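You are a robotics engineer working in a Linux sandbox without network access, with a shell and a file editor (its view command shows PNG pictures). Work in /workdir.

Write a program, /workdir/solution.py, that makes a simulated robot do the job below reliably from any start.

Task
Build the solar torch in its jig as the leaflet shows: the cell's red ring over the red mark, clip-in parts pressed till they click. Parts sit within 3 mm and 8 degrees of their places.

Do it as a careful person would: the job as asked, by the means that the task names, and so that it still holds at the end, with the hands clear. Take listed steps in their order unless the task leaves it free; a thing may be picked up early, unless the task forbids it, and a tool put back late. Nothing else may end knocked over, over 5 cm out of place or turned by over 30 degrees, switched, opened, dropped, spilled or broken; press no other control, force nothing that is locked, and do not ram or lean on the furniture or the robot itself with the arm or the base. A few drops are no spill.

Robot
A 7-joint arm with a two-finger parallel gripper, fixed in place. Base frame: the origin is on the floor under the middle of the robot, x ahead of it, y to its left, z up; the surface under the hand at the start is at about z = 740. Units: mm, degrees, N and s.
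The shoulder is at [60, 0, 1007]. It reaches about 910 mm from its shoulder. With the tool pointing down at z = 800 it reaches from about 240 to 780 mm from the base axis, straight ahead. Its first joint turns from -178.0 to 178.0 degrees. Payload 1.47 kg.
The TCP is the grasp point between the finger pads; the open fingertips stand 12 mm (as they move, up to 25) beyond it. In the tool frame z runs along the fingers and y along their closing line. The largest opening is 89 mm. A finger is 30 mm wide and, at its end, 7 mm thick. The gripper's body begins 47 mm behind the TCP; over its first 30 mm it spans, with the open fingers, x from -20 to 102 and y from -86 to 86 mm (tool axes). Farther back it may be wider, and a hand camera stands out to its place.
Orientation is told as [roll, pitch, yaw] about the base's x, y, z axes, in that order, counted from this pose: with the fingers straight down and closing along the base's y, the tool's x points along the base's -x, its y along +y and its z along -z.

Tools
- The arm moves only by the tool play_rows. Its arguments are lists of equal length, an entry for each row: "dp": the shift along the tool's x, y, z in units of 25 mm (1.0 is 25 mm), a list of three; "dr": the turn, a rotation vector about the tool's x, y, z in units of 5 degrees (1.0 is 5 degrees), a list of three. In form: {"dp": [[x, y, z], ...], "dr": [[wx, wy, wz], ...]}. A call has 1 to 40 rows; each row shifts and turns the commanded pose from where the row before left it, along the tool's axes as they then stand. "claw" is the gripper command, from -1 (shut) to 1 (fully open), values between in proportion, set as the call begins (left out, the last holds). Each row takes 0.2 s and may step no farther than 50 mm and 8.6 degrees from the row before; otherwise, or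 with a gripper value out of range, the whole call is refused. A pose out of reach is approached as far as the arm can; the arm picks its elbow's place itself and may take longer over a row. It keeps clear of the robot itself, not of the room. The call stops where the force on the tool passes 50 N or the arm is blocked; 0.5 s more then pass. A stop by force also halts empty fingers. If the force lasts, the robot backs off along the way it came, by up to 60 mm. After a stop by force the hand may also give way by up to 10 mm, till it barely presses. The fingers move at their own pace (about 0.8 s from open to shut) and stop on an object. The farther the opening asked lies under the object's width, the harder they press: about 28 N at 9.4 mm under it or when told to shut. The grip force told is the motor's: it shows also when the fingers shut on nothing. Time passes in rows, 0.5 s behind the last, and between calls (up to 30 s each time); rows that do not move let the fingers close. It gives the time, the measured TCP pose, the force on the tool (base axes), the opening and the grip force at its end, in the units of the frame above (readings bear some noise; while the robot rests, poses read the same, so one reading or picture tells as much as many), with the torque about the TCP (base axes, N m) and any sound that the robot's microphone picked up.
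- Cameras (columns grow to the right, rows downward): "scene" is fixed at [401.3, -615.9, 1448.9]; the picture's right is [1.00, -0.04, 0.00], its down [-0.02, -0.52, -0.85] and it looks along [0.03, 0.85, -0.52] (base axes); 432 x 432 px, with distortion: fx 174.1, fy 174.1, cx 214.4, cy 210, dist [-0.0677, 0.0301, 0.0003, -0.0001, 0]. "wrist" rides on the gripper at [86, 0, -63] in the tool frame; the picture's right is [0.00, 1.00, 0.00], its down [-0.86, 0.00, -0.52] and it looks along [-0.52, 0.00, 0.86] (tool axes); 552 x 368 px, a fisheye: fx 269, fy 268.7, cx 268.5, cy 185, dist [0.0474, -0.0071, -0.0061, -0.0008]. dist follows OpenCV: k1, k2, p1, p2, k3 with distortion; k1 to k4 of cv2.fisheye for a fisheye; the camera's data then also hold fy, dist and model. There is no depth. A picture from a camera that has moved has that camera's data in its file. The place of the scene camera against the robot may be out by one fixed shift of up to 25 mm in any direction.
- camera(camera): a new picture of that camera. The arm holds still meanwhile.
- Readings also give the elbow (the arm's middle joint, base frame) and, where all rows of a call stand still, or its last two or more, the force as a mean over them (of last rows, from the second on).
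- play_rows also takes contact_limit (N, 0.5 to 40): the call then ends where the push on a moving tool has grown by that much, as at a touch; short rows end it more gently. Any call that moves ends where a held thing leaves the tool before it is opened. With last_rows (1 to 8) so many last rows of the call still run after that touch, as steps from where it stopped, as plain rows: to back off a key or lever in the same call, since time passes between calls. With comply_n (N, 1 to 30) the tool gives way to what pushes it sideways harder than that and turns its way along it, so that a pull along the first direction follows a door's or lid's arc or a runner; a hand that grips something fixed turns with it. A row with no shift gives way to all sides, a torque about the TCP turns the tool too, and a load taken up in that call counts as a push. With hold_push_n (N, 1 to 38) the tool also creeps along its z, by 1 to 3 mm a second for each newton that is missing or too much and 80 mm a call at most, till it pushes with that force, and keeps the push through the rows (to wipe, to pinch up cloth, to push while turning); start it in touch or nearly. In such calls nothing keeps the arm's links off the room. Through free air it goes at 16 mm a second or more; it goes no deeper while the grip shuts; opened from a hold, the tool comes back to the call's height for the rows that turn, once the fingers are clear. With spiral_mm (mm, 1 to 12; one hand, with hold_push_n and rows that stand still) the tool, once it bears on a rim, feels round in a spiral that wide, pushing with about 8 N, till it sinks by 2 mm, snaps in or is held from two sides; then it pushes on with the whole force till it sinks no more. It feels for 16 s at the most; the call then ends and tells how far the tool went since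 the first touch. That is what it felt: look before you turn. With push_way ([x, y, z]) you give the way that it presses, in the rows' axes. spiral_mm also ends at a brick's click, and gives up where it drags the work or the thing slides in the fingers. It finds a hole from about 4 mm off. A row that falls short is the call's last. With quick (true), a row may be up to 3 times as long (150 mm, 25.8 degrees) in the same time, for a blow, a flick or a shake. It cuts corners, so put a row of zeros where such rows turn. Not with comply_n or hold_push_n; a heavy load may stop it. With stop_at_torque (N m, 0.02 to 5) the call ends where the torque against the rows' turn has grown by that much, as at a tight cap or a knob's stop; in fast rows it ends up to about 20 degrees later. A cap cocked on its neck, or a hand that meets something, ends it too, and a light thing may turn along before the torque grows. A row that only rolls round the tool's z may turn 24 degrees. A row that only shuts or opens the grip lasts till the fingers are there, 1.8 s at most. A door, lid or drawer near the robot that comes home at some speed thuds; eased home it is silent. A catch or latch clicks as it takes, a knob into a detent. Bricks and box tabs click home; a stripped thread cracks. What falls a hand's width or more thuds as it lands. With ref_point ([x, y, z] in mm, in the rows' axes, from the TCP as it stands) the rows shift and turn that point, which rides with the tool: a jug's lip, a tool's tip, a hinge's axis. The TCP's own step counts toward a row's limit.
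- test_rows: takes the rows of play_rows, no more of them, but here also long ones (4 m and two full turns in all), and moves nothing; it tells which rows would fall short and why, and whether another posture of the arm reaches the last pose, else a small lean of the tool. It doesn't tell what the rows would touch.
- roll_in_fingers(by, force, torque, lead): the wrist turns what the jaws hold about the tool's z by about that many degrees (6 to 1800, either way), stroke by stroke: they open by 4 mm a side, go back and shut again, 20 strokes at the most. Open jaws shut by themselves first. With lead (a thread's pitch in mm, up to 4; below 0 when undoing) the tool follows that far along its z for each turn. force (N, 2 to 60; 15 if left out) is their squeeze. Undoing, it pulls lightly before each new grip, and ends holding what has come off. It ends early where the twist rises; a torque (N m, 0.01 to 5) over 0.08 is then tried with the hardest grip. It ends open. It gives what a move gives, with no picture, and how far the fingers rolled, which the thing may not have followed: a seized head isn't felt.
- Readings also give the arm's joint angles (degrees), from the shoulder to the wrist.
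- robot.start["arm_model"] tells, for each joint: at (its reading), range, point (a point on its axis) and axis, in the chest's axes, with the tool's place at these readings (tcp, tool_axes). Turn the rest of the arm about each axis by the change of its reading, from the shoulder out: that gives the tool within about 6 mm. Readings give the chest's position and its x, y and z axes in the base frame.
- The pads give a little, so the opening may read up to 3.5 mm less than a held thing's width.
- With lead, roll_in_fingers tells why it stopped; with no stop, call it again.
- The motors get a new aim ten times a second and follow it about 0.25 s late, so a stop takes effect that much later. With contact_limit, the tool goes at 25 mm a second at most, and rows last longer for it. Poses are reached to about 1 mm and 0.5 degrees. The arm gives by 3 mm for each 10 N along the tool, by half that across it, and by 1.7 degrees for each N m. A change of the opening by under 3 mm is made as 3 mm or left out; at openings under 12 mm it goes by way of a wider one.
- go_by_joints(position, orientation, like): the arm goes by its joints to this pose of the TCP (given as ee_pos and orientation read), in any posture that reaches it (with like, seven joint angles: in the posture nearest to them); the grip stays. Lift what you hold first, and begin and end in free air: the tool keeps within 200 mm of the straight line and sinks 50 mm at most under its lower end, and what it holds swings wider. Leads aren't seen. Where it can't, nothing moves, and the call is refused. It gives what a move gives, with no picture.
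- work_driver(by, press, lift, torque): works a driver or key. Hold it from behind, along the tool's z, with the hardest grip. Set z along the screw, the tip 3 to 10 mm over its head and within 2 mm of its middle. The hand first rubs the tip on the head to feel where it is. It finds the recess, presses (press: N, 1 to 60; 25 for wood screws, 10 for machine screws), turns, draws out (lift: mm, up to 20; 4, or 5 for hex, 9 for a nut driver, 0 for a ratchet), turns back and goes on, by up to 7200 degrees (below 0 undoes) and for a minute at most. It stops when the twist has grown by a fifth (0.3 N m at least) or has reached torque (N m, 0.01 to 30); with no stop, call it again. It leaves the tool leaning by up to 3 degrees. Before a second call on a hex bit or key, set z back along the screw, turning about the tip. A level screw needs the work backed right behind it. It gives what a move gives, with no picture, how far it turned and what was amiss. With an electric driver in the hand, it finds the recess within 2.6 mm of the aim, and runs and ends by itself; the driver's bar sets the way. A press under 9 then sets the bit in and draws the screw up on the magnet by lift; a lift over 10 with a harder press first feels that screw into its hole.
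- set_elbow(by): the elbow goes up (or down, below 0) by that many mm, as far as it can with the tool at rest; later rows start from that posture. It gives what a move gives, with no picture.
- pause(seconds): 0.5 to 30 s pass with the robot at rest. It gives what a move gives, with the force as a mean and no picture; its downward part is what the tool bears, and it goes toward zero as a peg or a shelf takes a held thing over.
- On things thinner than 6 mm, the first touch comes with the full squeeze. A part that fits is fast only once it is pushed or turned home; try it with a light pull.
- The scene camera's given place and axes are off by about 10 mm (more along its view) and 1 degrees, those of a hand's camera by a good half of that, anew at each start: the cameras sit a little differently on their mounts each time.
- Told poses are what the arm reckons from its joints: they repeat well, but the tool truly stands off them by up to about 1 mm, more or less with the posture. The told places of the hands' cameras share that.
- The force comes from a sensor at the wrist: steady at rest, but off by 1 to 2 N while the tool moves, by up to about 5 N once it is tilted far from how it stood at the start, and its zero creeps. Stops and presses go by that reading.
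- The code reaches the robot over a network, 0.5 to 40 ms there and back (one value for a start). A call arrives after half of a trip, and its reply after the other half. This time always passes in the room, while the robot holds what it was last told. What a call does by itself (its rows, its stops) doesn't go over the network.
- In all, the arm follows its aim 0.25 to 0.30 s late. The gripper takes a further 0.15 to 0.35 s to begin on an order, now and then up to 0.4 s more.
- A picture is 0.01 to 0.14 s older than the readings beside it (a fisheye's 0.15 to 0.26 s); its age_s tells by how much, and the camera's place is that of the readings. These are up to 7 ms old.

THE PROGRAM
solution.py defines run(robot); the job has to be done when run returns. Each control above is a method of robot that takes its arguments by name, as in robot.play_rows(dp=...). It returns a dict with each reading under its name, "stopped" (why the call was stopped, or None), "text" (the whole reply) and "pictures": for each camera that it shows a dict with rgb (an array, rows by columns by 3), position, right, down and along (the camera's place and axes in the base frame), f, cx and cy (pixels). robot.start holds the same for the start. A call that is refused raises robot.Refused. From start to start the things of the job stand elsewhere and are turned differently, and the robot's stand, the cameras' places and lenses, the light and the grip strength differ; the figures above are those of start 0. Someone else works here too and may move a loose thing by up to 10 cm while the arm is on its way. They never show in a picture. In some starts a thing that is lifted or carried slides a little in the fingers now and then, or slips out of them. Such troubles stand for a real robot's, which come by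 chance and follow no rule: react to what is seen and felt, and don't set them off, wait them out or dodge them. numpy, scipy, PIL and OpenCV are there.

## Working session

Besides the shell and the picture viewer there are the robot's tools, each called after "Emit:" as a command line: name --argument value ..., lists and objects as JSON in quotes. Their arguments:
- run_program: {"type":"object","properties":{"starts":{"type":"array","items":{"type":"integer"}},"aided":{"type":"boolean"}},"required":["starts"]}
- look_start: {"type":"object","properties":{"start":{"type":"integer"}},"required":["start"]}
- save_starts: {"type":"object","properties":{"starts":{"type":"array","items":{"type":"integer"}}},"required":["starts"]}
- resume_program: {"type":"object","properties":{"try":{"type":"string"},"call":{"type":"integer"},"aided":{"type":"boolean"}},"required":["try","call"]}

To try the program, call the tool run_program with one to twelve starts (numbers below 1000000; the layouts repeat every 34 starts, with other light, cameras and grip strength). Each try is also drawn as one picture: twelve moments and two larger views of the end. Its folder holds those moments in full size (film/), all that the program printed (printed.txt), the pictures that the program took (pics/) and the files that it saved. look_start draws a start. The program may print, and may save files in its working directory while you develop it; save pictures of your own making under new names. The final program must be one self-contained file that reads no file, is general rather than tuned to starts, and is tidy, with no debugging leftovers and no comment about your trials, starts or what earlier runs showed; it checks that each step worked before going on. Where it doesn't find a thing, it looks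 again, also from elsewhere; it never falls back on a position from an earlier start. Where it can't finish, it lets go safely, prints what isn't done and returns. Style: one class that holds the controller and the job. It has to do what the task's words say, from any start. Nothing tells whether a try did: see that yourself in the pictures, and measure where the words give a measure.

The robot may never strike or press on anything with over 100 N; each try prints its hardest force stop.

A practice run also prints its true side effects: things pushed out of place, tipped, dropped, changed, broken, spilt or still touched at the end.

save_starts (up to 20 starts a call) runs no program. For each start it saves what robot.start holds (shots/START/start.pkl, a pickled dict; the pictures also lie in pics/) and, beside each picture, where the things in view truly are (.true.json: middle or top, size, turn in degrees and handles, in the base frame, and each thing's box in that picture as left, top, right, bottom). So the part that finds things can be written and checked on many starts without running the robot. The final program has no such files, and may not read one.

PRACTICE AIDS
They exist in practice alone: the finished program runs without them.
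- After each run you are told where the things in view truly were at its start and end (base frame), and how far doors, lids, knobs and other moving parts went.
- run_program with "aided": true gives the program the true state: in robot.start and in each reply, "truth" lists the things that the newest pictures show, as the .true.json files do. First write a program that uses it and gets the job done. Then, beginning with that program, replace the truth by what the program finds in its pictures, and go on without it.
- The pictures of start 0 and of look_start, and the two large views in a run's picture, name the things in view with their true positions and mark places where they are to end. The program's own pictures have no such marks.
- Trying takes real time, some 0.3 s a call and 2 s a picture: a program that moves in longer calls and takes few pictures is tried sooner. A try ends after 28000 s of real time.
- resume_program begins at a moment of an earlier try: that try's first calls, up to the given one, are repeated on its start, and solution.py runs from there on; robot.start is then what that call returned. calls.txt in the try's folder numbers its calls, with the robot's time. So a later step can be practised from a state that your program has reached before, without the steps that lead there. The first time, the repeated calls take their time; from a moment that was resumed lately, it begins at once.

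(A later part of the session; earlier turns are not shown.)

```bash
cd /workdir; cat src/a_head.py src/b_shapes.py src/c_parts.py
```

```text
"""Builds the solar torch in its jig, guided by the wrist camera and the force sensor.

Frames: the torch's x runs from its tail to its head, z points up and the origin lies in the middle
of the plane in which the two shells meet. Poses are 4x4 matrices; units are mm, degrees and N.
"""
from itertools import product
from types import SimpleNamespace

import cv2
import numpy as np
from scipy.ndimage import gaussian_filter1d
from scipy.spatial import ConvexHull
from scipy.spatial.transform import Rotation

DOWN = np.diag([-1.0, 1.0, -1.0])
UP = np.array([0.0, 0.0, 1.0])
CAMERA = np.array([[0.0, -0.8558, -0.5173, 86.1],      # the wrist camera in the tool's frame
                   [1.0, 0.0, 0.0, 0.0],
                   [0.0, -0.5173, 0.8558, -62.7],
                   [0.0, 0.0, 0.0, 1.0]])
SHOULDER = np.array([60.0, 0.0])
OPEN = 89.0
CLEAR_HEIGHT = 120.0
LEAN = 45.0
SAG, DRIFT = 0.4, 0.16        # how far the arm gives, upward and outward, for each newton of pressing


# ---------------------------------------------------------------------------------- geometry

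def turn(vector):
    """Rotation matrix of a rotation vector in degrees."""
    return cv2.Rodrigues(np.radians(np.asarray(vector, float)))[0]


def turn_vector(matrix):
    return np.degrees(Rotation.from_matrix(matrix).as_rotvec())


def pose(position=(0, 0, 0), yaw=0.0, pitch=0.0, rotation=None):
    out = np.eye(4)
    out[:3, :3] = turn([0, 0, yaw]) @ turn([0, pitch, 0]) if rotation is None else rotation
    out[:3, 3] = position
    return out


def shift(x=0.0, y=0.0, z=0.0):
    return pose((x, y, z))


def apply(frame, points):
    return np.asarray(points, float) @ frame[:3, :3].T + frame[:3, 3]


def inverse(frame):
    return pose(-frame[:3, :3].T @ frame[:3, 3], rotation=frame[:3, :3].T)


def heading(frame):
    return float(np.degrees(np.arctan2(frame[1, 0], frame[0, 0])))


def wrap(angle):
    return (angle + 180.0) % 360.0 - 180.0


def unit(vectors):
    vectors = np.asarray(vectors, float)
    return vectors / (np.linalg.norm(vectors, axis=-1, keepdims=True) + 1e-12)


def along_axis(position, axis):
    """A frame with x along an axis and y level."""
    return pose(position, np.degrees(np.arctan2(axis[1], axis[0])), -elevation(axis))


def elevation(axis):
    return float(np.degrees(np.arctan2(axis[2], np.hypot(axis[0], axis[1]))))


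def hand(position, yaw, pitch=0.0):
    """Pose of the tool. With yaw 0 its camera stands on the -x side and looks towards +x."""
    return pose(position, yaw, pitch) @ pose(rotation=DOWN)


def tip_depth(gap):
    """How far the fingertips stand beyond the TCP at this opening."""
    return np.sqrt(55.0 ** 2 - (gap / 2 - 9.0) ** 2) - 29.85


def azimuth(position):
    return float(np.degrees(np.arctan2(position[1] - SHOULDER[1], position[0] - SHOULDER[0])))


def yaw_and_lean(tool):
    """Splits the tool's turn into a yaw and a lean from the upright."""
    axis = np.cross(UP, -tool[:3, 2])
    lean = unit(axis) * np.degrees(np.arctan2(np.linalg.norm(axis), -tool[2, 2]))
    return heading(turn(-lean) @ tool[:3, :3] @ DOWN), lean


def wrist_angle(tool):
    """The angle that the last joint takes at this pose of the tool."""
    return wrap(azimuth(tool[:3, 3]) + 180.0 - yaw_and_lean(tool)[0])


# ----------------------------------------------------------------------------------- cameras

def project(view, points):
    """Pixels of points that are given in the camera's own axes."""
    radius = np.hypot(points[..., 0], points[..., 1]) + 1e-9
    k = view.dist
    if view.fisheye:
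        angle = np.arctan2(radius, points[..., 2])
        a2 = angle * angle
        bent = angle * (1 + a2 * (k[0] + a2 * (k[1] + a2 * (k[2] + a2 * k[3]))))
    else:
        slope = np.minimum(radius / np.maximum(points[..., 2], 1e-6), 3.0)
        bent = slope * (1 + k[0] * slope ** 2 + k[1] * slope ** 4)
    return points[..., :2] * (bent / radius)[..., None] * view.focal + view.centre


def pixels(view, points):
    """Pixels of points that are given in the base frame."""
    return project(view, (np.asarray(points, float) - view.pose[:3, 3]) @ view.pose[:3, :3])


def rays(view, where):
    """Directions, in the base frame, of pixels of the wrist camera."""
    plane = (np.asarray(where, float) - view.centre) / view.focal
    bent = np.linalg.norm(plane, axis=-1, keepdims=True) + 1e-9
    angle, k = bent, view.dist
    for _ in range(6):
        a2 = angle * angle
        angle = bent / (1 + a2 * (k[0] + a2 * (k[1] + a2 * (k[2] + a2 * k[3]))))
    return np.concatenate([plane * np.sin(angle) / bent, np.cos(angle)], -1) @ view.pose[:3, :3].T


def sample(image, where, outside=0.0):
    where = np.asarray(where, np.float32)
    grid = where if where.ndim == 3 else where[None]
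    out = cv2.remap(image, grid[..., 0], grid[..., 1], cv2.INTER_LINEAR,
                    borderMode=cv2.BORDER_CONSTANT, borderValue=outside)
    return out if where.ndim == 3 else out[0]


def cue(view, name):
    """A picture in which one kind of surface stands out."""
    if name not in view.cues:
        red, green, blue = cv2.split(view.rgb)
        view.cues[name] = {
            "any": lambda: view.rgb,
            "light": lambda: red,
            "dark": lambda: -np.maximum(red, green),
            "red": lambda: red - np.maximum(green, blue),
            "orange": lambda: red - blue,
            "yellow": lambda: (red + green) / 2 - blue,
            "green": lambda: green - (red + blue) / 2,
            "leaf": lambda: green - blue,
            "blue": lambda: blue - (red + green) / 2,
            "rim": lambda: 1.5 * green - blue,
        }[name]()
    return view.cues[name]


def plan_view(view, image, frame, x_range, y_range, step):
    """The image as seen from above in the x-y plane of a frame, and where that is in sight."""
    xs, ys = np.meshgrid(np.arange(*x_range, step), np.arange(*y_range, step))
    where = pixels(view, apply(frame, np.dstack([xs, ys, np.zeros_like(xs)])))
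    return sample(image, where), sample(view.clear, where)


def cover(view, name):
    """Per pixel, from 0 to 1: how much it looks like this material."""
    red, green, blue = cv2.split(cv2.GaussianBlur(view.rgb, (0, 0), 0.7) + 4)
    ramp = lambda value, low, high: ((value - low) / (high - low)).clip(0, 1)
    return {
        "bench": lambda: ramp(red / green, 0.8, 0.65) * ramp(np.abs(blue / green - 1), 0.4, 0.3),
        "grey": lambda: ramp(red / green, 0.65, 0.85) * ramp(blue / green, 0.5, 0.65) * ramp(red, 25, 50),
        "yellow": lambda: ramp(blue / green, 0.65, 0.45) * ramp(red / green, 0.75, 0.9) * ramp(red / green, 1.5, 1.3),
        "green": lambda: ramp(blue / green, 0.8, 0.62) * ramp(red / green, 0.8, 0.65),
        "orange": lambda: ramp(red / green, 1.3, 1.7) * ramp(red / blue, 1.6, 2.2),
        "other": lambda: 1 - cover(view, "bench"),
        "blue": lambda: ramp(blue / green, 1.15, 1.35) * ramp(blue / red, 1.2, 1.4),
    }[name]()


def best_matches(plan, outline, angles, count, step):
    """Where a filled outline with a free margin matches a map best: score, column, row and angle of each place."""
    size = np.linalg.norm(outline, axis=1).max()
    half = int((size + 9) / step) + 2
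    scores = []
    for angle in angles:
        filled = np.zeros((2 * half + 1,) * 2, np.uint8)
        corners = np.asarray(outline) @ turn([0, 0, angle])[:2, :2].T / step + half
        cv2.fillPoly(filled, [np.round(corners * 16).astype(np.int32)], 1, shift=4)
        away = cv2.distanceTransform(1 - filled, cv2.DIST_L2, 3) * step
        border = (away > 3) & (away <= 9)
        scores.append(cv2.filter2D(plan, -1, filled / filled.sum() - border / border.sum(),
                                   borderType=cv2.BORDER_CONSTANT))
    best, which = np.max(scores, 0), np.argmax(scores, 0)
    found = []
    for _ in range(count):
        _, score, _, (column, row) = cv2.minMaxLoc(best)
        found.append((score, column, row, angles[which[row, column]]))
        cv2.circle(best, (column, row), int((size + 10) / step), -1, -1)
    return found




# ------------------------------------------------------------------------------------ shapes

def solid(corners, look="any", creases=True):
    """A convex body with its faces and edges; look names the cue that shows its outline."""
    corners = np.asarray(corners, float)
    hull = ConvexHull(corners)
    normals = hull.equations[:, :3]
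    edges = [(np.delete(face, k), i, j) for i, face in enumerate(hull.simplices)
             for k, j in enumerate(hull.neighbors[i]) if j > i and normals[i] @ normals[j] < 0.99995]
    ends, left, right = (np.array(column) for column in zip(*edges))
    start, span = corners[ends[:, 0]], corners[ends[:, 1]] - corners[ends[:, 0]]
    counts = np.ceil(np.linalg.norm(span, axis=1) / 2.5).astype(int)
    owner = np.repeat(np.arange(len(counts)), counts)
    share = np.concatenate([(np.arange(n) + 0.5) / n for n in counts])
    _, distinct = np.unique(hull.equations.round(4), axis=0, return_index=True)
    return SimpleNamespace(planes=hull.equations[distinct], corners=corners[hull.vertices], look=look,
                           creases=creases, points=start[owner] + span[owner] * share[:, None],
                           tangents=unit(span)[owner], left=normals[left][owner], right=normals[right][owner])


def box(xs, ys, zs, look="any", creases=True):
    return solid([(x, y, z) for x in xs for y in ys for z in zs], look, creases)


def turned(profile, look="any", arc=(0, 360), sides=32, creases=False):
    """A body of revolution about x, from pairs of x and radius."""
    angles = np.radians(np.linspace(*arc, sides + 1))
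    return solid([(x, r * np.cos(a), r * np.sin(a)) for x, r in profile for a in angles], look, creases)


def line(corners, look, kind="step", closed=False, spacing=2.0):
    """Points along a level line. A step falls off to the right of its way; a ridge is a bright strip."""
    corners = np.asarray(corners, float)
    points, tangents = [], []
    for a, b in zip(corners, np.roll(corners, -1, 0) if closed else corners[1:]):
        count = max(1, int(round(np.linalg.norm(b - a) / spacing)))
        points.extend(a + (b - a) * (np.arange(count)[:, None] + 0.5) / count)
        tangents.extend([unit(b - a)] * count)
    return SimpleNamespace(points=np.array(points), tangents=np.array(tangents),
                           outward=np.cross(tangents, UP), look=look, kind=kind)


def patch(xs, ys, z, look, kind="step", spacing=2.0):
    return line([(xs[0], ys[0], z), (xs[1], ys[0], z), (xs[1], ys[1], z), (xs[0], ys[1], z)],
                look, kind, True, spacing)


def ring(x, y, z, radius, look, kind="step", count=20):
    angles = np.linspace(0, 2 * np.pi, count, endpoint=False)
    reach = radius / np.cos(np.pi / count)
    return line([(x + reach * np.cos(a), y + reach * np.sin(a), z) for a in angles], look, kind, True, 99.0)


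def hoop(x, radius, look, kind="step", count=40):
    """A circle about the x axis."""
    flat = ring(0, 0, 0, radius, look, kind, count)
    return SimpleNamespace(points=np.roll(flat.points, 1, 1) + [x, 0, 0], tangents=np.roll(flat.tangents, 1, 1),
                           outward=np.roll(flat.outward, 1, 1), look=look, kind=kind)


def shape(solids=(), lines=(), bulk=None):
    """A figure: bodies that show and hide edges, lines drawn on them, and the room that it takes."""
    solids = list(solids)
    return SimpleNamespace(solids=solids, lines=list(lines), bulk=list(solids if bulk is None else bulk))


def fingers(gap, grown=0.0, look=None):
    """The fingers and their links in the tool's frame."""
    tip, inner, g = tip_depth(gap), gap / 2, grown
    return shape(part for s in (1, -1) for part in (
        box((-15 - g, 15 + g), (s * (inner - g), s * (inner + 6.5 + g)), (tip - 38, tip + g), look, False),
        box((-13 - g, 13 + g), (s * (inner + 5), s * (inner + 14 + g)), (tip - 40, tip - 16 + g), None),
        solid([(x, s * y, z) for x in (-20 - g, 20 + g) for y, z in (
            (inner + 2 - g, tip - 38 + g), (inner + 22 + g, tip - 38 + g), (inner + 42 + g, tip - 54),
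            (inner + 42 + g, -80), (0, -80), (inner * 0.6, tip - 62))], None)))


def gripper(gap):
    """The bodies of the whole hand: fingers, palm, camera and wrist."""
    return fingers(gap).solids + [box((-22, 22), (-48, 48), (-80, -47)), box((20, 104), (-35, 35), (-95, -47)),
                                  box((-52, 52), (-52, 52), (-260, -80))]


def gather(things, points=()):
    """Bodies in their frames and loose points, merged for quick tests of distance."""
    bodies = [(body, frame) for solids, frame in things for body in solids]
    planes = [body.planes @ inverse(frame) for body, frame in bodies]
    return SimpleNamespace(planes=np.vstack(planes), firsts=np.cumsum([0] + [len(p) for p in planes[:-1]]),
                           points=np.vstack([apply(frame, body.points[::2]) for body, frame in bodies]
                                            + [np.reshape(points, (-1, 3))]))


def distance(fixed, moving, frame):
    """About how far two gathered sets of bodies stand apart, the second of them in a frame."""
    def nearest(bodies, points):
        heights = points @ bodies.planes[:, :3].T + bodies.planes[:, 3]
        return np.maximum.reduceat(heights, bodies.firsts, 1).min()
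    return min(nearest(fixed, apply(frame, moving.points)), nearest(moving, apply(inverse(frame), fixed.points)))


def depth_in(body, points):
    """How deep points lie in a body (below zero outside)."""
    return -(points @ body.planes[:, :3].T + body.planes[:, 3]).max(-1)


def hidden_by(body, points, eye):
    """Whether a body stands between the eye and points."""
    height = points @ body.planes[:, :3].T + body.planes[:, 3] + 0.1
    climb = body.planes[:, :3] @ eye + body.planes[:, 3] + 0.1 - height
    share = -height / np.where(np.abs(climb) < 1e-9, 1e-9, climb)
    return (np.where(climb < 0, share, 0).max(1).clip(0) < np.where(climb >= 0, share, 1).min(1).clip(max=1))


def visible_edges(figure, frame, view, others):
    """The lines and the bodies' edges of a figure that show in a view."""
    eye = apply(inverse(frame), view.pose[:3, 3])
    found = [(part, None) for part in figure.lines]
    for body in figure.solids:
        if body.look is None:
            continue
        sight = unit(eye - body.points)
        left, right = (sight * body.left).sum(1), (sight * body.right).sum(1)
        sharp = (body.left * body.right).sum(1) < 0.8
        crease = body.creases & sharp & (left > 0.08) & (right > 0.08)
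        for keep, look in ((left * right < 0, body.look), (crease, "any")):
            found.append((SimpleNamespace(points=body.points[keep], tangents=body.tangents[keep], look=look,
                                          outward=unit(body.left + body.right)[keep], kind="step"), body))
    groups = {}
    for part, owner in found:
        keep = np.ones(len(part.points), bool)
        for body in figure.solids:
            if body is not owner:
                keep &= ~hidden_by(body, part.points, eye)
                if owner is not None:
                    keep &= depth_in(body, part.points) < -0.1
        groups.setdefault((part.look, part.kind), []).append(
            np.hstack([part.points, part.tangents, part.outward])[keep])
    for (look, kind), rows in groups.items():
        rows = np.vstack(rows)
        for other, place in others:
            local = apply(inverse(place) @ frame, rows[:, :3])
            other_eye = apply(inverse(place), view.pose[:3, 3])
            rows = rows[~np.any([hidden_by(body, local, other_eye) for body in other.bulk], 0)]
        if len(rows):
            yield rows, look, kind


def trace_edges(figure, frame, view, reach, others=()):
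    """Looks for a figure's edges within reach (pixels) of where they should show.

    Returns a row for each point: its place on the figure, the pixel found, the normal and a weight.
    """
    result = [np.zeros((0, 8))]
    offsets = np.arange(-reach - 3, reach + 3.01, 0.5)
    for rows, look, kind in visible_edges(figure, frame, view, others):
        points = rows[:, :3]
        at = pixels(view, apply(frame, points))
        run = pixels(view, apply(frame, points + 0.2 * rows[:, 3:6])) - at
        along = unit(run)
        normal = along[:, ::-1] * [1, -1]
        out = pixels(view, apply(frame, points + 0.2 * rows[:, 6:])) - at
        normal *= np.where((normal * out).sum(1) < 0, -1, 1)[:, None]
        keep = (sample(view.lit, at) > 0.99) & (np.linalg.norm(run, axis=1) > 0.04)
        if not keep.any():
            continue
        points, at, along, normal = points[keep], at[keep], along[keep], normal[keep]
        comb = at[:, None] + offsets[None, :, None] * normal[:, None]
        profile = sum(sample(cue(view, look), comb + k * along[:, None]) for k in (-1, 0, 1)) / 3
        if kind == "ridge":
            response = -12 * gaussian_filter1d(profile, 3.0, 1, order=2, mode="nearest", truncate=5)
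        else:
            response = -2 * gaussian_filter1d(profile, 1.5, 1, order=1, mode="nearest")
            if look == "any":
                response = np.sqrt((response ** 2).mean(2))
        middle, before, after = response[:, 6:-6], response[:, 5:-7], response[:, 7:-5]
        peaks = np.where((middle >= before) & (middle > after), middle.clip(0), 0)
        best = (np.sqrt(peaks) * np.exp(-0.5 * (offsets[6:-6] / reach) ** 2)).argmax(1)
        index = np.arange(len(best)), best
        bend = np.minimum(before[index] - 2 * middle[index] + after[index], -1e-6)
        found = offsets[6:-6][best] + (0.25 * (before[index] - after[index]) / bend).clip(-0.5, 0.5)
        weight = ((peaks[index] - 2.0) / 6.0).clip(0, 1)
        result.append(np.column_stack([points, at + found[:, None] * normal, normal, weight]))
    return np.vstack(result)


def unknown(view, things):
    """Per pixel: whether it shows neither a known thing nor the edge of a known plate."""
    known = np.zeros(view.clear.shape, np.uint8)
    for figure, frame in things:
        for body in figure.bulk:
            if np.ptp(body.corners[:, 1]) > 70 > np.ptp(body.corners[:, 2]):
                for at in pixels(view, apply(frame, body.points)).clip(-999, 999).astype(int):
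                    cv2.circle(known, at.tolist(), 1, 1, -1)
            else:
                corners = pixels(view, apply(frame, body.corners)).clip(-999, 999).astype(np.int32)
                cv2.fillConvexPoly(known, cv2.convexHull(corners), 1)
    return view.clear * (1 - cv2.dilate(known, np.ones((7, 7))))


def unexplained(view, things):
    """The edges in a picture that no known thing accounts for, as cosine and sine of their doubled angle."""
    level = np.log(cv2.GaussianBlur(view.rgb[..., 0] + view.rgb[..., 1], (0, 0), 0.8) + 60)
    gx, gy = (cv2.Sobel(level, -1, *order) / 8 for order in ((1, 0), (0, 1)))
    weight = unknown(view, things) / (gx * gx + gy * gy + 0.035 ** 2)
    return np.dstack([gx * gx - gy * gy, 2 * gx * gy]) * weight[..., None]


def circle_scores(views, fields, centres, axes, radius):
    """How well the edges in the pictures follow each of many circles."""
    across = unit(np.cross(axes, [0.01, 0.02, 1.0]))
    angles = np.linspace(0, 2 * np.pi, 24, endpoint=False)[None, :, None]
    points = centres[:, None] + radius * (across[:, None] * np.cos(angles) + np.cross(axes, across)[:, None] * np.sin(angles))
    total = 0
    for view, field in zip(views, fields):
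        at = pixels(view, points).astype(np.float32)
        run = np.roll(at, -1, 1) - np.roll(at, 1, 1)
        field = sample(field, at)
        u, v = run[..., 0], run[..., 1]
        total += (((v * v - u * u) * field[..., 0] - 2 * u * v * field[..., 1]) / (u * u + v * v + 1.0)).mean(1)
    return total / len(views)


def search_circles(views, fields, low, high, radius, count=10):
    """The likeliest circles with their middles in a box, as frames with x along the axis."""
    random = np.random.default_rng(0)
    centres, axes = random.uniform(low, high, (30000, 3)), unit(random.normal(size=(30000, 3)))
    for blur, spread, keep, cell in ((3.5, 2.5, 1500, 3), (3.0, 2.0, 1000, 3), (2.5, 1.5, 600, 4), (2.0, 1.0, 300, 4),
                                     (1.5, 0.6, 150, 5), (1.5, 0, count, 8)):
        blurred = [cv2.GaussianBlur(field, (0, 0), blur) for field in fields]
        order = np.argsort(-circle_scores(views, blurred, centres, axes, radius))
        niche = np.round(np.hstack([centres, radius * axes * np.sign(axes[:, 2:])]) / cell)[order]
        best = order[np.sort(np.unique(niche, axis=0, return_index=True)[1])[:keep]]
        jitter = np.tile(np.arange(16) > 0, len(best))[:, None] * spread
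        centres = np.repeat(centres[best], 16, 0) + jitter * random.normal(size=(len(jitter), 3))
        axes = unit(np.repeat(axes[best], 16, 0) + jitter / radius * random.normal(size=(len(jitter), 3)))
    return [along_axis(centre, axis) for centre, axis in zip(centres[::16], axes[::16])]


# ---------------------------------------------------------------------------- the kit's parts

def both_sides(xs, ys, zs, look="any"):
    return [box(xs, (s * ys[0], s * ys[1]), zs, look) for s in (1, -1)]


def saddle(xs):
    cheek = [(19.1, 22.7), (19.1, 31), (21.9, 34.1), (30, 34.1), (30, 22.7)]
    return [box(xs, (-30, 30), (8, 22.7))] + [solid([(x, s * y, z) for x in xs for y, z in cheek]) for s in (1, -1)]


def end_stop(side, top):
    section = [(83.5, 8), (83.5, top - 3), (85.6, top), (92.9, top), (92.9, 8)]
    return solid([(side * x, y, z) for x, z in section for y in (-18, 18)])


def shell_wall(inset):
    """The line of the lower shell's wall, from one side of the head round the tail to the other."""
    side = [(-82.4 + inset, 19.8), (36, 19.8), (40, 22.8), (45, 24.8), (52, 26.1), (60, 26.7), (66, 26.8)]
    return [(x, y - inset, 0) for x, y in side[::-1]] + [(x, inset - y, 0) for x, y in side]


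HEAD_PROFILE = [(33, 17.0), (36, 19.3), (40, 22.6), (45, 24.8), (52, 26.1), (60, 26.7), (68, 26.8), (76, 26.3),
                (83, 25.4)]

JIG = shape([box((-107.5, 107.5), (-39.6, 39.6), (0, 8), None), *saddle((-74.9, -56.9)), *saddle((7, 25)),
             box((59.9, 79.9), (-16, 16), (8, 13.4)), end_stop(-1, 35.1), end_stop(1, 26.4),
             *(box((x - 3, x + 3), (y - 3, y + 3), (8, 9), None) for x in (-100, 100) for y in (-32, 32))],
            [patch((-107.5, 107.5), (-39.6, 39.6), 8, "light", spacing=2.5)])
JIG_PLATE = shape([], [patch((-107.5, 107.5), (-39.6, 39.6), 8, "light", spacing=4)])
HOLDER = shape([], [patch((-120, 120), (-45, 45), 14, "light", spacing=4)],
               [box((-120, 120), (-45, 45), (0, 14)), box((41, 50), (2, 26), (14, 38)), box((62, 69), (4, 24), (14, 20))])


LEAFLET = shape([], [], [solid([(x, y, z) for x in (-215, 215) for y, z in ((0, 0), (153, 265), (195, 0))])])


def rectangle(x, y):
    return [(-x, -y), (x, -y), (x, y), (-x, y)]


def disc(radius):
    return [(radius * np.cos(angle), radius * np.sin(angle)) for angle in np.radians(range(0, 360, 20))]


def half_shell(side, look):
    """The outside of a shell: side is -1 for the lower one and 1 for the upper one."""
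    section = [(19.7, 0), (19.3, 9), (17.5, 14.5), (13, 17)]
    body = solid([(x, s * y, side * z) for x in (-82.3, 36) for s in (1, -1) for y, z in section], look, False)
    return [body, turned(HEAD_PROFILE, look, (0, 180 * side), 16)]


SHELL_OUTLINE = [(x, y) for x, y, _ in shell_wall(0)] + [(83, -25), (83, 25)]
GREEN = shape([*both_sides((-83, 36), (18, 19.8), (-17, -0.3), None), box((-5.5, -3.5), (-5, 5), (-17, -0.7), None)],
              [line(shell_wall(0.9), "green", "ridge"), patch((-19.3, -6.2), (-7.1, 7.1), -15, "red", spacing=1.0),
               *(line([(x, -4, -0.2), (x, 4, -0.2)], "light", "ridge", spacing=0.7) for x in (-74, -4.3))],
              half_shell(-1, None))
YELLOW = shape(half_shell(1, "yellow"), [ring(15, 0, 17.51, 4, "dark"),
                                         *(patch((x - 2.5, x + 2.5), (-3, 3), 17.52, "red", spacing=0.8)
                                           for x in (-59.3, -14.3))])
CELL = shape([turned([(-32.3, 8.2), (-31.5, 9.1), (31.5, 9.1), (32.3, 8.2)], "any")])
BOARD = shape([box((-5.7, 5.7), (-5.7, 5.7), (1.6, 10.5), None)],
              [patch((-15.5, 15.5), (-13.6, 13.6), 1.6, "green", spacing=1.5), ring(0, 0, 14.6, 2.4, "light")],
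              [box((-15.5, 15.5), (-13.5, 13.5), (0, 1.6)), box((-6, 6), (-6, 6), (1.6, 14.6))])
PANEL = shape([], [patch((-32, 32), (-13, 13), 3, "dark")], [box((-32, 32), (-13, 13), (0, 3))])
LENS = shape([turned([(-1.5, 23), (1.5, 23)])])
BUTTON = shape([solid(turned([(0, 6.5), (9.3, 6.5), (10, 5.8)], sides=20).corners[:, ::-1], "orange", False)])
REFLECTOR = shape([turned([(-1.3, 22.8), (1.3, 22.8)]), turned([(-24.8, 8), (-18.6, 8)], creases=True),
                   turned([(-18.6, 7.9), (-14, 12.7), (-8, 16.7), (-1.3, 20)])], [hoop(1.32, 19.4, "any")])


def part(figure, seat, width, tips, hover, gate, along=0.0, squeeze=12.0, home=None, colour=None, outline=None,
         rest=pose(), tops=(), clips=False):
    """What the job needs to know of a part.

    seat: its frame in the torch; home: its frame in the holder; rest: its frame when it lies on the bench;
    width, tips, along: how wide it is between the fingers, and how high and where along it their tips stand;
    squeeze: how far under that width the fingers are told to go; colour, outline: how it looks from above;
    hover: a height over the seat at which it touches nothing; gate: it has gone in if it gets lower than this;
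    tops: x and z of points on it once it is home, with the hand's yaw to touch them; clips: it has to click.
    """
    return SimpleNamespace(**locals())


PARTS = {
    "green shell": part(GREEN, pose(), 39.6, -15, 18, 2.5, along=-24, colour="green", outline=SHELL_OUTLINE,
                        rest=pose((0, 0, 22.5), pitch=-4.2)),
    "cell": part(CELL, shift(-39.7, 0, -6), 18, -2, 19, 12.8, home=pose((-75, -24, 18), 180), colour="blue",
                 outline=rectangle(32, 9), rest=shift(z=9), tops=[(-39.7, 2.5, 180)], clips=True),
    "switch board": part(BOARD, shift(15.3, 0, -1.2), 12, 5.8, 8, 2.2, home=shift(-5, 20, 22), colour="green",
                         outline=rectangle(15, 13)),
    "reflector": part(REFLECTOR, shift(69), 45.6, -3.5, 14, 6.0, outline=disc(20), tops=[(69, 23, 180), (43.5, 8, 90)]),
    "lens": part(LENS, shift(75.7), 46, -3.5, 14, 6.0, along=11, home=shift(104, 14, 26), outline=disc(23),
                 tops=[(72, 23, 180)]),
    "yellow shell": part(YELLOW, pose(), 39.6, 3, 14, 6.0, along=-10, colour="yellow", outline=SHELL_OUTLINE,
                         tops=[(-37, 17.4, 180)], clips=True),
    "solar panel": part(PANEL, shift(-36.8, 0, 17.4), 26, -0.3, 8, 5.0, squeeze=4, home=shift(-75, 22, 22),
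                        colour="blue", outline=rectangle(32, 13), tops=[(-37, 20.3, 180)], clips=True),
    "push button": part(BUTTON, shift(15, 0, 17.1), 13, 3.5, 10, 5.0, squeeze=4, colour="orange", outline=disc(6.5),
                        tops=[(15, 27.1, 180)], clips=True),
}
FIGURES = {"jig": JIG, "holder": HOLDER, "leaflet": LEAFLET, **{name: spec.figure for name, spec in PARTS.items()}}
LOOSE = ("push button", "reflector", "yellow shell")
ROUND = ("reflector", "lens", "push button")
SURE = {"green shell": 0.55, "cell": 0.55, "switch board": 0.6, "reflector": 0.42, "lens": 0.3, "yellow shell": 0.5,
        "solar panel": 0.6, "push button": 0.55}        # the share of a part's edges that has to be found
SEARCH = [(0, 0), (1, 0), (-1, 0), (0, 1), (0, -1), (2, 0), (-2, 0), (3, 0), (-3, 0)]
```

```bash
cd /workdir; cat src/d_ctrl.py src/e_survey.py
```

```text
class Trouble(Exception):
    """A step that can't be finished."""


class Miss(Trouble):
    """Something went wrong that may be put right by trying again."""


class TorchBuilder:
    """Moves the arm, finds the parts and puts the torch together."""

    def __init__(self, robot):
        self.robot = robot
        self.mount = CAMERA.copy()
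        self.table = 740.0
        self.opening = OPEN
        self.zero = np.zeros(3)
        self.snaps = 0
        self.where, self.leads = {}, {}
        self.taken, self.done = set(), []
        self.holding = None
        self.read(robot.start)
        self.aim = self.tool.copy()

    # ------------------------------------------------------------------------------- the arm

    def note(self, *words):
        pass

    def read(self, reply):
        self.reply = reply
        attitude = Rotation.from_euler("xyz", reply["orientation"], degrees=True).as_matrix()
        self.tool = pose(reply["ee_pos"], rotation=attitude @ DOWN)
        self.gap = reply["finger_gap"]
        self.snaps += any(sound in str(reply.get("heard")) for sound in ("snap", "click"))
        self.force = np.array(reply.get("mean force", reply["force"]), float)
        return reply

    def rows(self, path):
        steps = [inverse(a) @ b for a, b in zip([self.aim] + path, path)]
        return {"dp": [(step[:3, 3] / 25).tolist() for step in steps],
                "dr": [(turn_vector(step[:3, :3]) / 5).tolist() for step in steps]}

    def play(self, path, rest=0, **options):
        """Takes the tool through a list of poses, a row each, and then rests for some rows."""
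        path = list(path)
        path += [path[-1] if path else self.aim] * rest
        for first in range(0, len(path), 40):
            chunk = path[first:first + 40]
            reply = self.read(self.robot.play_rows(**self.rows(chunk), **options))
            if reply["stopped"]:
                self.aim = self.tool.copy()
                return False
            self.aim = chunk[-1].copy()
        return True

    def path_to(self, goal, step=40.0, start=None):
        """Rows along a straight line; the hand turns the way round that its last joint allows."""
        start = self.aim if start is None else start
        (yaw, lean), (goal_yaw, goal_lean) = yaw_and_lean(start), yaw_and_lean(goal)
        way = goal[:3, 3] - start[:3, 3]
        swing = wrap(goal_yaw - yaw)
        if abs(swing) > 25:
            bearing = wrap(azimuth(goal[:3, 3]) - azimuth(start[:3, 3]))
            swing += 360 * round((bearing - wrist_angle(goal) + wrist_angle(start) - swing) / 360)
        angle = abs(swing) + np.linalg.norm(goal_lean - lean)
        count = int(max(1, np.ceil(np.linalg.norm(way) / step), np.ceil(angle / 8)))
        shares = np.arange(1, count + 1) / count
        return [pose(start[:3, 3] + way * s,
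                     rotation=turn(lean + (goal_lean - lean) * s) @ turn([0, 0, yaw + swing * s]) @ DOWN)
                for s in shares]

    def run_through(self, path):
        """Moves through free air and comes to rest."""
        if not self.play(path, 3):
            raise Miss("the arm was stopped: " + str(self.reply["stopped"]))
        self.aim = self.tool.copy()

    def move(self, goal, step=40.0):
        self.run_through(self.path_to(goal, step))

    def passes(self, path):
        """Whether the hand keeps clear of the leaflet at these poses."""
        if "leaflet" not in self.where:
            return True
        leaflet = gather([(LEAFLET.bulk, self.where["leaflet"])])
        hand_bodies = gather([(gripper(self.opening), pose())])
        return all(distance(leaflet, hand_bodies, step) > 8 for step in path)

    def travel(self, goal, step=40.0):
        """Goes to a pose at a height that clears everything on the bench."""
        for level in self.table + CLEAR_HEIGHT + np.array([0, 40, 80, 120, 160]):
            start, end = (shift(z=max(0, level - frame[2, 3])) @ frame for frame in (self.aim, goal))
            path = self.path_to(end, step, start)
            if self.passes(path[:-1]):
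                break
        self.run_through(self.path_to(start, 20) + path + self.path_to(goal, 20, end))

    def align(self, goal, tolerance=0.3, tries=5):
        """Corrects the tool's pose till it reads as asked; a small detour frees the sticking joints."""
        for count in range(tries):
            miss = inverse(goal) @ self.tool
            errors = *miss[:2, 3], miss[2, 3] / 2, *turn_vector(miss[:3, :3])
            if np.abs(errors).max() < tolerance * (1 + 0.15 * count):
                break
            self.run_through([goal @ pose((1.2, 1.2, -2.0), 0.8)] * 2 + [goal])

    def feel(self, goal, limit=3.0, step=1.0):
        """Goes slowly to a pose; tells whether something was met on the way."""
        met = not self.play(self.path_to(goal, step), 2, contact_limit=limit)
        if met:
            self.play([], 3)
        else:
            self.aim = self.tool.copy()
        return met

    def touch(self, goal):
        """Comes down with shut fingers onto what is expected at a pose; tells how much higher it was met."""
        self.set_gap(0)
        self.travel(shift(z=20) @ goal)
        self.align(shift(z=20) @ goal, 0.5, 3)
        self.zero = self.force.copy()
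        self.feel(shift(z=-4) @ goal)
        return self.tool[2, 3] - goal[2, 3]

    def press(self, limit):
        """Presses straight down, harder and harder, till something snaps; then takes the load off.

        Returns how far the tool has sunk.
        """
        start, spot, snaps = self.aim, self.tool[:3, 3], self.snaps
        outward = unit([*(spot[:2] - SHOULDER), 0])
        for force in np.arange(6, limit + 1, 5):
            done = self.snaps > snaps
            step = (spot - self.tool[:3, 3]) * [1, 1, 0] - (force - self.load()) * (SAG * UP + DRIFT * outward)
            if not self.play(self.path_to(shift(*step) @ self.aim, 1.5), 2) or done:
                break
        height = self.tool[2, 3] + 0.03 * self.load()
        self.move(shift(z=height + 0.5 - spot[2]) @ start, 2)
        return spot[2] - height

    def load(self):
        """The force with which the tool presses along its fingers."""
        return float((self.zero - self.force) @ self.tool[:3, 2])

    def swing_to(self, goal):
        """Goes by the joints to an upright pose, in the posture with the elbow up."""
        like = [azimuth(goal[:3, 3]), 0, 0, 100, 0, 80, wrist_angle(goal)]
        self.read(self.robot.go_by_joints(position=goal[:3, 3].tolist(), like=like,
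                                          orientation=[0.0, 0.0, yaw_and_lean(goal)[0]]))
        self.aim = self.tool.copy()

    def set_gap(self, gap):
        if gap != self.opening:
            self.opening = gap
            self.play([], 1, claw=float(np.clip(2 * gap / OPEN - 1, -1, 1)))

    # ---------------------------------------------------------------------------- the camera

    def look(self):
        """A picture of the wrist camera; the arm has to be at rest."""
        picture = self.robot.camera(camera="wrist")["pictures"]["wrist"]
        return self.wrist_view(picture, self.tool[:3, 3], self.gap)

    def wrist_view(self, picture, position, gap):
        view = self.plain_view(picture)
        view.tool = pose(position, rotation=view.pose[:3, :3] @ CAMERA[:3, :3].T)
        view.pose = view.tool @ self.mount
        view.gap = gap
        view.hand = fingers(gap, 1.5)
        view.lit[np.linalg.norm(np.dstack(np.meshgrid(*map(np.arange, view.lit.shape[::-1]))) - view.centre,
                                axis=2) > 1.05 * view.focal[0]] = 0
        view.clear = view.lit.copy()
        for body in fingers(gap, 5.0).solids:
            outline = cv2.convexHull(pixels(view, apply(view.tool, body.corners)).astype(np.int32))
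            cv2.fillConvexPoly(view.clear, outline, 0.0)
        return view

    @staticmethod
    def plain_view(picture):
        rgb = np.asarray(picture["rgb"], np.float32)
        axes = np.array([picture["right"], picture["down"], picture["along"]], float).T
        lit = np.zeros(rgb.shape[:2], np.float32)
        lit[5:-5, 5:-5] = 1
        return SimpleNamespace(rgb=rgb, lit=lit, clear=lit, cues={}, dist=picture.get("dist", (0, 0, 0, 0)),
                               pose=pose(picture["position"], rotation=Rotation.from_matrix(axes).as_matrix()),
                               focal=np.array([picture["f"], picture.get("fy", picture["f"])]),
                               centre=np.array([picture["cx"], picture["cy"]]),
                               fisheye=picture.get("model") == "fisheye")

    def fit(self, views, targets, reaches=(6, 4, 2.5, 2), others=(), calibrate=False):
        """Moves figures till their edges match the pictures.

        A target has a figure, a frame and a slack: how far it may shift along and turn about its axes.
        A held target's frame counts from the tool. With calibrate, the camera's mount is fitted too.
        Each target gets its new frame and a score: the share of its edges that were found.
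        """
        slack = np.concatenate([t.slack for t in targets] + [np.array([8, 8, 8, 1.5, 1.5, 1.5]) * calibrate])
        free = np.flatnonzero(slack)
        starts, mount = [t.frame for t in targets], self.mount

        def frames(state):
            moves = [pose(part[:3], rotation=turn(part[3:])) for part in state.reshape(-1, 6)]
            gauges = [pose(start[:3, 3], rotation=t.axes) for t, start in zip(targets, starts)]
            return [g @ m @ inverse(g) @ start for g, m, start in zip(gauges, moves, starts)], mount @ moves[-1]

        def misses(state, traces):
            placed, camera = frames(state)
            out = []
            for k, view, trace in traces:
                relative = inverse(camera if targets[k].held else view.tool @ camera) @ placed[k]
                out.append(((project(view, apply(relative, trace[:, :3])) - trace[:, 3:5]) * trace[:, 5:7]).sum(1))
            return np.concatenate(out)

        state = np.zeros(len(slack))
        for reach in reaches:
            placed, camera = frames(state)
            traces = []
            for view in views:
                view.pose = view.tool @ camera
                for k, target in enumerate(targets):
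                    frame = view.tool @ placed[k] if target.held else placed[k]
                    traces.append((k, view, trace_edges(target.figure, frame, view, reach,
                                                        [*others, (view.hand, view.tool)])))
            weight = np.concatenate([trace[:, 7] for _, _, trace in traces])
            for scale in (reach / 2, reach / 3, reach / 4):
                miss = misses(state, traces)
                slope = np.column_stack([(misses(state + 0.01 * np.eye(len(state))[i], traces) - miss) / 0.01
                                         for i in free])
                trust = 0.25 * weight / (1 + (miss / scale) ** 2) ** 2
                prior = 1 / slack[free] ** 2
                state[free] -= np.linalg.solve(slope.T @ (slope * trust[:, None]) + np.diag(prior),
                                               slope.T @ (trust * miss) + prior * state[free])
        placed, self.mount = frames(state)
        matched = weight * (np.abs(misses(state, traces)) < 0.9)
        owner = np.concatenate([np.full(len(trace), k) for k, _, trace in traces])
        for view in views:
            view.pose = view.tool @ self.mount
        for k, target in enumerate(targets):
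            target.frame = placed[k]
            target.score = matched[owner == k].sum() / max(20, (owner == k).sum())
        return targets[0]

    @staticmethod
    def target(figure, frame, slack, axes=np.eye(3), held=False):
        return SimpleNamespace(figure=figure, frame=frame, slack=np.array(slack, float), axes=axes, held=held)

    # ------------------------------------------------------------------------------ the survey

    def things(self, *left_out):
        return [(FIGURES[name], frame) for name, frame in self.where.items() if name not in left_out]

    def plan(self, views, images, centre, height, extent, step=2.0):
        """A map from above, merged from an image for each of several views."""
        frame = centre @ shift(z=self.table + height - centre[2, 3])
        ranges = (-extent[0], extent[0]), (-extent[1], extent[1])
        maps = [plan_view(view, image, frame, *ranges, step) for view, image in zip(views, images)]
        return sum(part * seen for part, seen in maps) / (sum(seen for _, seen in maps) + 1e-3)

    def match(self, views, images, outline, centre, height, extent, angles, count=1):
        """The best places for an outline round a centre: the score and the frame on the bench of each."""
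        matches = best_matches(self.plan(views, images, centre, height, extent), outline, angles, count, 2.0)
        return [(score, centre @ pose((2.0 * column - extent[0], 2.0 * row - extent[1], self.table - centre[2, 3]), angle))
                for score, column, row, angle in matches]

    def camera_over(self, point, height, yaw, pitch=0.0, ahead=0.0):
        """The tool's pose with the camera this high over the bench and a point this far ahead of it."""
        goal = hand((0, 0, 0), yaw, pitch)
        eye = np.array([*point[:2], self.table + height]) - ahead * turn([0, 0, yaw])[:, 0]
        goal[:3, 3] = eye - goal[:3, :3] @ CAMERA[:3, 3]
        return goal

    def bench_bearing(self):
        """The direction in which the bench lies, from the pictures of the start."""
        pictures = self.robot.start["pictures"]
        views = [self.plain_view(pictures["scene"]), self.wrist_view(pictures["wrist"], self.tool[:3, 3], self.gap)]
        bench = self.plan(views, [cover(view, "bench") for view in views], pose(), 0, (700, 700), 10.0)
        xs, ys = np.meshgrid(np.arange(-700, 700, 10.0), np.arange(-700, 700, 10.0))
        weight = bench * (np.abs(np.hypot(xs, ys) - 550) < 150)
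        return float(np.degrees(np.arctan2((weight * ys).sum(), (weight * xs).sum())))

    def spot_jig(self, views, centre):
        (score, frame), = self.match(views, [cover(view, "grey") for view in views], rectangle(107, 39), centre, 8,
                                     (300, 400), range(0, 180, 3))
        if score < 0.7:
            return None
        plate = self.fit(views[-1:], [self.target(JIG_PLATE, frame, (10, 10, 8, 0, 0, 5))], (8, 5, 3))
        fits = [self.fit(views[-1:], [self.target(JIG, plate.frame @ pose(yaw=yaw), (3, 3, 3, 0, 0, 1))], (2, 2))
                for yaw in (0, 180)]
        best = max(fits, key=lambda fit: fit.score)
        return best.frame if plate.score > 0.4 and best.score > 0.3 else None

    def find_jig(self):
        """Sweeps the bench from above till the jig shows."""
        bearing = self.bench_bearing()
        for count, offset in enumerate((0, 18, -18, 36, -36, 54, -54)):
            centre = pose(yaw=bearing + offset) @ shift(x=600)
            goal = self.camera_over(centre[:3, 3], 320, bearing + offset + 180, 18, -20)
            if count == 0:
                self.swing_to(hand(goal[:3, 3], bearing + 180))
            self.move(goal)
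            found = self.spot_jig([self.look()], centre)
            if found is not None and np.linalg.norm(found[:2, 3] - centre[:2, 3]) < 220:
                self.jig = found @ shift(z=self.table - found[2, 3])
                return
        raise Trouble("the jig was not found")

    def calibrate(self):
        """Looks at the jig from all round and fits the camera's mount and the jig's place together."""
        middle, views = self.jig[:3, 3], []
        first = heading(self.jig)
        if wrap(first - azimuth(middle)) < 0:
            first += 180
        for yaw, pitch, height, ahead in ((-45, 0, 190, 60), (0, 28, 200, 0), (0, 0, 150, 85), (90, 0, 150, 55),
                                          (90, 28, 200, 0), (180, 0, 150, 85), (180, 28, 200, 0), (225, 0, 190, 60)):
            self.move(self.camera_over(middle, height, first + yaw, pitch, ahead))
            views.append(self.look())
        self.fit_mount(views)

    def fit_mount(self, views):
        plate = self.target(JIG_PLATE, self.jig, (20, 20, 0, 0, 0, 5))
        self.fit(views, [plate], (30, 22, 14, 8, 4), calibrate=True)
        jig = self.fit(views, [self.target(JIG, plate.frame, (5, 5, 3, 0, 0, 2))], (4, 3, 2, 2), calibrate=True)
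        if jig.score < 0.35:
            raise Trouble("the camera could not be set up on the jig")
        self.jig, self.table = jig.frame, jig.frame[2, 3]
        return jig

    def feel_height(self):
        """Touches the jig's plate with the fingertips and corrects the heights that the camera gave."""
        error = self.touch(self.jig @ hand((-25, 0, 8 + tip_depth(0)), 180))
        if abs(error) > 3:
            self.survey()
            raise Miss("something lies on the jig")
        lift = shift(z=error)
        self.mount, self.jig, self.table = inverse(lift) @ self.mount, lift @ self.jig, self.table + error
        self.where = {name: lift @ frame for name, frame in self.where.items()}
        self.note("height", round(error, 2))

    def overview(self):
        """Three pictures from above that cover the kit."""
        spots = [apply(self.jig, (x, 0, 0)) for x in (-190, 0, 190)]
        if np.linalg.norm(spots[0] - self.tool[:3, 3]) > np.linalg.norm(spots[2] - self.tool[:3, 3]):
            spots.reverse()
        self.set_gap(OPEN)
        views = []
        for spot in spots:
            self.travel(self.camera_over(spot, 300, heading(self.jig) - 90, 18, 105))
            views.append(self.look())
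        return views

    def survey(self):
        """Finds the holder, the leaflet and the parts that are still loose, and maps what else is on the bench."""
        views = self.overview()
        self.where["jig"] = self.jig
        self.spot_holder(views)
        edge = self.where["holder"] @ shift(y=120)
        (_, frame), = self.match(views, [cover(view, "other") for view in views], rectangle(210, 12),
                                 pose(edge[:3, 3], heading(self.jig)), 0, (340, 66), range(-9, 10))
        self.where["leaflet"] = frame @ shift(y=-14)
        for name in ("yellow shell", "green shell", "push button", "reflector"):
            if name not in self.done:
                self.where.pop(name, None)
        for name in ("yellow shell", "green shell", "push button", "reflector"):
            if name not in self.done:
                self.leads[name] = self.spot(name, views, self.jig @ shift(y=50), (340, 240))
                if self.leads[name]:
                    self.where[name] = self.leads[name][0]
        self.map_bench(views)
        return views

    def spot_holder(self, views):
        (score, frame), = self.match(views, [cover(view, "grey") for view in views], rectangle(120, 45),
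                                     self.jig @ shift(y=160), 14, (280, 160), range(-24, 25, 3))
        holder = self.fit(views, [self.target(HOLDER, frame, (8, 8, 0, 0, 0, 4))], (8, 5, 3, 2))
        if score < 0.6 or holder.score < 0.3:
            raise Trouble("the parts holder was not found")
        self.where["holder"] = holder.frame
        for name, spec in PARTS.items():
            if spec.home is not None and name not in self.taken:
                self.where[name] = holder.frame @ spec.home

    def map_bench(self, views):
        """Notes where the bench is bare, and where things stand that are no part of the job."""
        xs, ys = np.meshgrid(np.arange(-400, 400, 4.0), np.arange(-260, 260, 4.0))
        self.cells = apply(self.jig, np.dstack([xs, ys, 0 * xs]))
        maps = [[plan_view(view, image, self.jig, (-400, 400), (-260, 260), 4.0)[0]
                 for image in (cover(view, "bench") * view.clear, unknown(view, self.things()))] for view in views]
        self.bare = cv2.medianBlur((np.max([bench for bench, _ in maps], 0) > 0.5).astype(np.uint8), 3)
        strange = (1 - self.bare) * (np.max([new for _, new in maps], 0) > 0.5)
        for figure, frame in self.things():
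            local = apply(inverse(frame), self.cells)
            for body in figure.bulk:
                low, high = body.corners.min(0)[:2] - 14, body.corners.max(0)[:2] + 14
                strange[((local[..., :2] > low) & (local[..., :2] < high)).all(2)] = 0
        strange = cv2.morphologyEx(strange, cv2.MORPH_OPEN, np.ones((4, 4))) * (ys > -120)
        outline = self.cells[(strange - cv2.erode(strange, np.ones((3, 3)))) > 0]
        self.clutter = np.vstack([outline + UP * height for height in (5, 20, 38)])

    # --------------------------------------------------------------------------- finding a part

    def spot(self, name, views, centre, extent):
        """The places where a part may lie in these pictures, the likeliest first."""
        spec = PARTS[name]
        things = self.things(name, *("holder", "jig", "lens", "reflector") * (name == "push button"))
        if spec.colour is None:
            fields = [unexplained(view, things) for view in views]
            images = [np.linalg.norm(field, axis=2) for field in fields]
        else:
            images = [cover(view, spec.colour) * unknown(view, things) for view in views]
        angles = [0] if name in ROUND else range(0, 180, 4)
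        blobs = [(score * self.belonging(frame), frame)
                 for score, frame in self.match(views, images, spec.outline, centre, 14, extent, angles, 24)]
        found = []
        for score, frame in sorted(blobs, key=lambda blob: -blob[0])[:4]:
            if score < 0.08:
                break
            if spec.colour is None:
                middle = frame[:3, 3]
                near = sorted(range(len(views)), key=lambda k: np.linalg.norm(views[k].pose[:3, 3] - middle))[:3]
                guesses = search_circles([views[k] for k in near], [fields[k] for k in near],
                                         middle + [-24, -24, 0], middle + [24, 24, 44], 21.3, 6)
                guesses = [guess @ pose(yaw=yaw) for guess in guesses for yaw in (0, 180)]
            elif name in ROUND:
                guesses = [shift(z=self.support(frame[:3, 3])) @ frame]
            else:
                guesses = [frame @ pose((x, 0, self.support(frame[:3, 3])), yaw) @ spec.rest
                           for yaw in (0, 180) for x in (-7, 0, 7)]
            best = max((self.refine(name, views, guess) for guess in guesses), key=lambda fit: fit.score)
            found.append((np.sqrt(score) * best.score * self.belonging(best.frame), best.frame))
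        return [frame for score, frame in sorted(found, key=lambda entry: -entry[0]) if score > 0.03]

    def belonging(self, frame):
        """From 0 to 1: how far a place belongs to this kit and not to its neighbours on the bench."""
        x, y, _ = apply(inverse(self.jig), frame[:3, 3])
        return np.interp(abs(x), (262, 290, 360), (1, 0.3, 0)) * (-230 < y < 250)

    def support(self, point):
        """The height over the bench of the plate that lies under a point."""
        for name, (x, y, top) in (("jig", (107, 39, 8)), ("holder", (120, 45, 14))):
            if (np.abs(apply(inverse(self.where[name]), point)[:2]) < (x, y)).all():
                return top
        return 0

    def refine(self, name, views, frame):
        """Fits a part to the pictures from a rough place."""
        plates = [(FIGURES[other], self.where[other]) for other in ("jig", "holder")]
        if name == "reflector":
            fit = self.fit(views, [self.target(REFLECTOR, frame, (3, 3, 3, 0, 8, 8), frame[:3, :3])], (4, 2.5, 2), plates)
            fit.frame = along_axis(fit.frame[:3, 3], fit.frame[:3, 0])
            lowest = min(apply(fit.frame, body.corners)[:, 2].min() for body in REFLECTOR.bulk) - self.table
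            fit.score *= np.interp(lowest, (-10, -4, 16, 40), (0, 1, 1, 0))
            return fit
        slack = (5, 5, 3 * (name in ROUND and len(views) > 1), 0, 0, 4 * (name not in ROUND))
        return self.fit(views, [self.target(PARTS[name].figure, frame, slack)], (7, 4, 2.5, 2), plates)

    def view_of(self, point, yaw, ahead):
        """A picture from the upright hand with a point this far ahead of the camera."""
        for height in (183, 220, 260, 300):
            goal = self.camera_over(point, height, yaw, 0, ahead)
            if self.passes([goal]):
                break
        self.travel(goal)
        return self.look()

    def close_views(self, name, frame):
        if name == "reflector":
            yaws = heading(self.jig) - 90 + np.array([-115, 0, 115]) * np.copysign(1, wrist_angle(self.tool))
            return [self.view_of(apply(frame, (-8, 0, 0)), yaw, 80) for yaw in yaws]
        if name == "push button":
            yaws = heading(self.jig) - 90 + np.array([-90, 90]) * np.copysign(1, wrist_angle(self.tool))
            return [self.view_of(frame[:3, 3], yaw, 60) for yaw in yaws]
        ahead = {"lens": 90, "green shell": 70, "yellow shell": 70}.get(name, 40)
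        return [self.view_of(frame[:3, 3], heading(frame) + self.side(name), ahead)]

    @staticmethod
    def side(name):
        """The hand's yaw against a part: the camera stands over the torch's head, but over its body for the lens."""
        return 0 if name == "lens" else 180

    def find(self, name):
        """A part's exact frame. It looks where the part was last seen, then round about, then over the whole bench."""
        leads, surveys = [self.where[name]] if name in self.where else [], 0
        for _ in range(9):
            if not leads:
                surveys += 1
                if surveys > 2:
                    break
                views = self.survey()
                leads = self.leads.get(name) or self.spot(name, views, self.jig @ shift(y=50), (340, 240))
                leads = [self.where[name]] * (name in self.where and PARTS[name].home is not None) + leads[:3]
                continue
            lead = leads.pop(0)
            self.set_gap(OPEN)
            views = self.close_views(name, lead)
            best = self.refine(name, views, lead)
            if best.score < SURE[name] or name == "reflector":
                nearby = self.spot(name, views, lead @ pose(rotation=lead[:3, :3].T), (150, 150))
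                best = max([best] + [self.refine(name, views, frame) for frame in nearby[:2]], key=lambda fit: fit.score)
            moved = inverse(lead) @ best.frame
            if np.linalg.norm(moved[:3, 3]) > 25 or (name not in ROUND and abs(heading(moved)) > 25):
                if best.score > 0.6 * SURE[name]:
                    leads.insert(0, best.frame)
            elif best.score >= SURE[name]:
                self.note("found", name, round(best.score, 2))
                self.where[name] = self.ring_ahead(views[0], best.frame) if name == "cell" else best.frame
                return self.where[name]
        raise Trouble(f"the {name} was not found")

    @staticmethod
    def ring_ahead(view, frame):
        """The cell's frame with x towards its red ring."""
        ahead, behind = (sample(cue(view, "red"), pixels(view, apply(frame, [(x, y, 8) for y in (-4, 0, 4)]))).mean()
                         for x in (23, -23))
        return frame if ahead > behind else frame @ pose(yaw=180)
```

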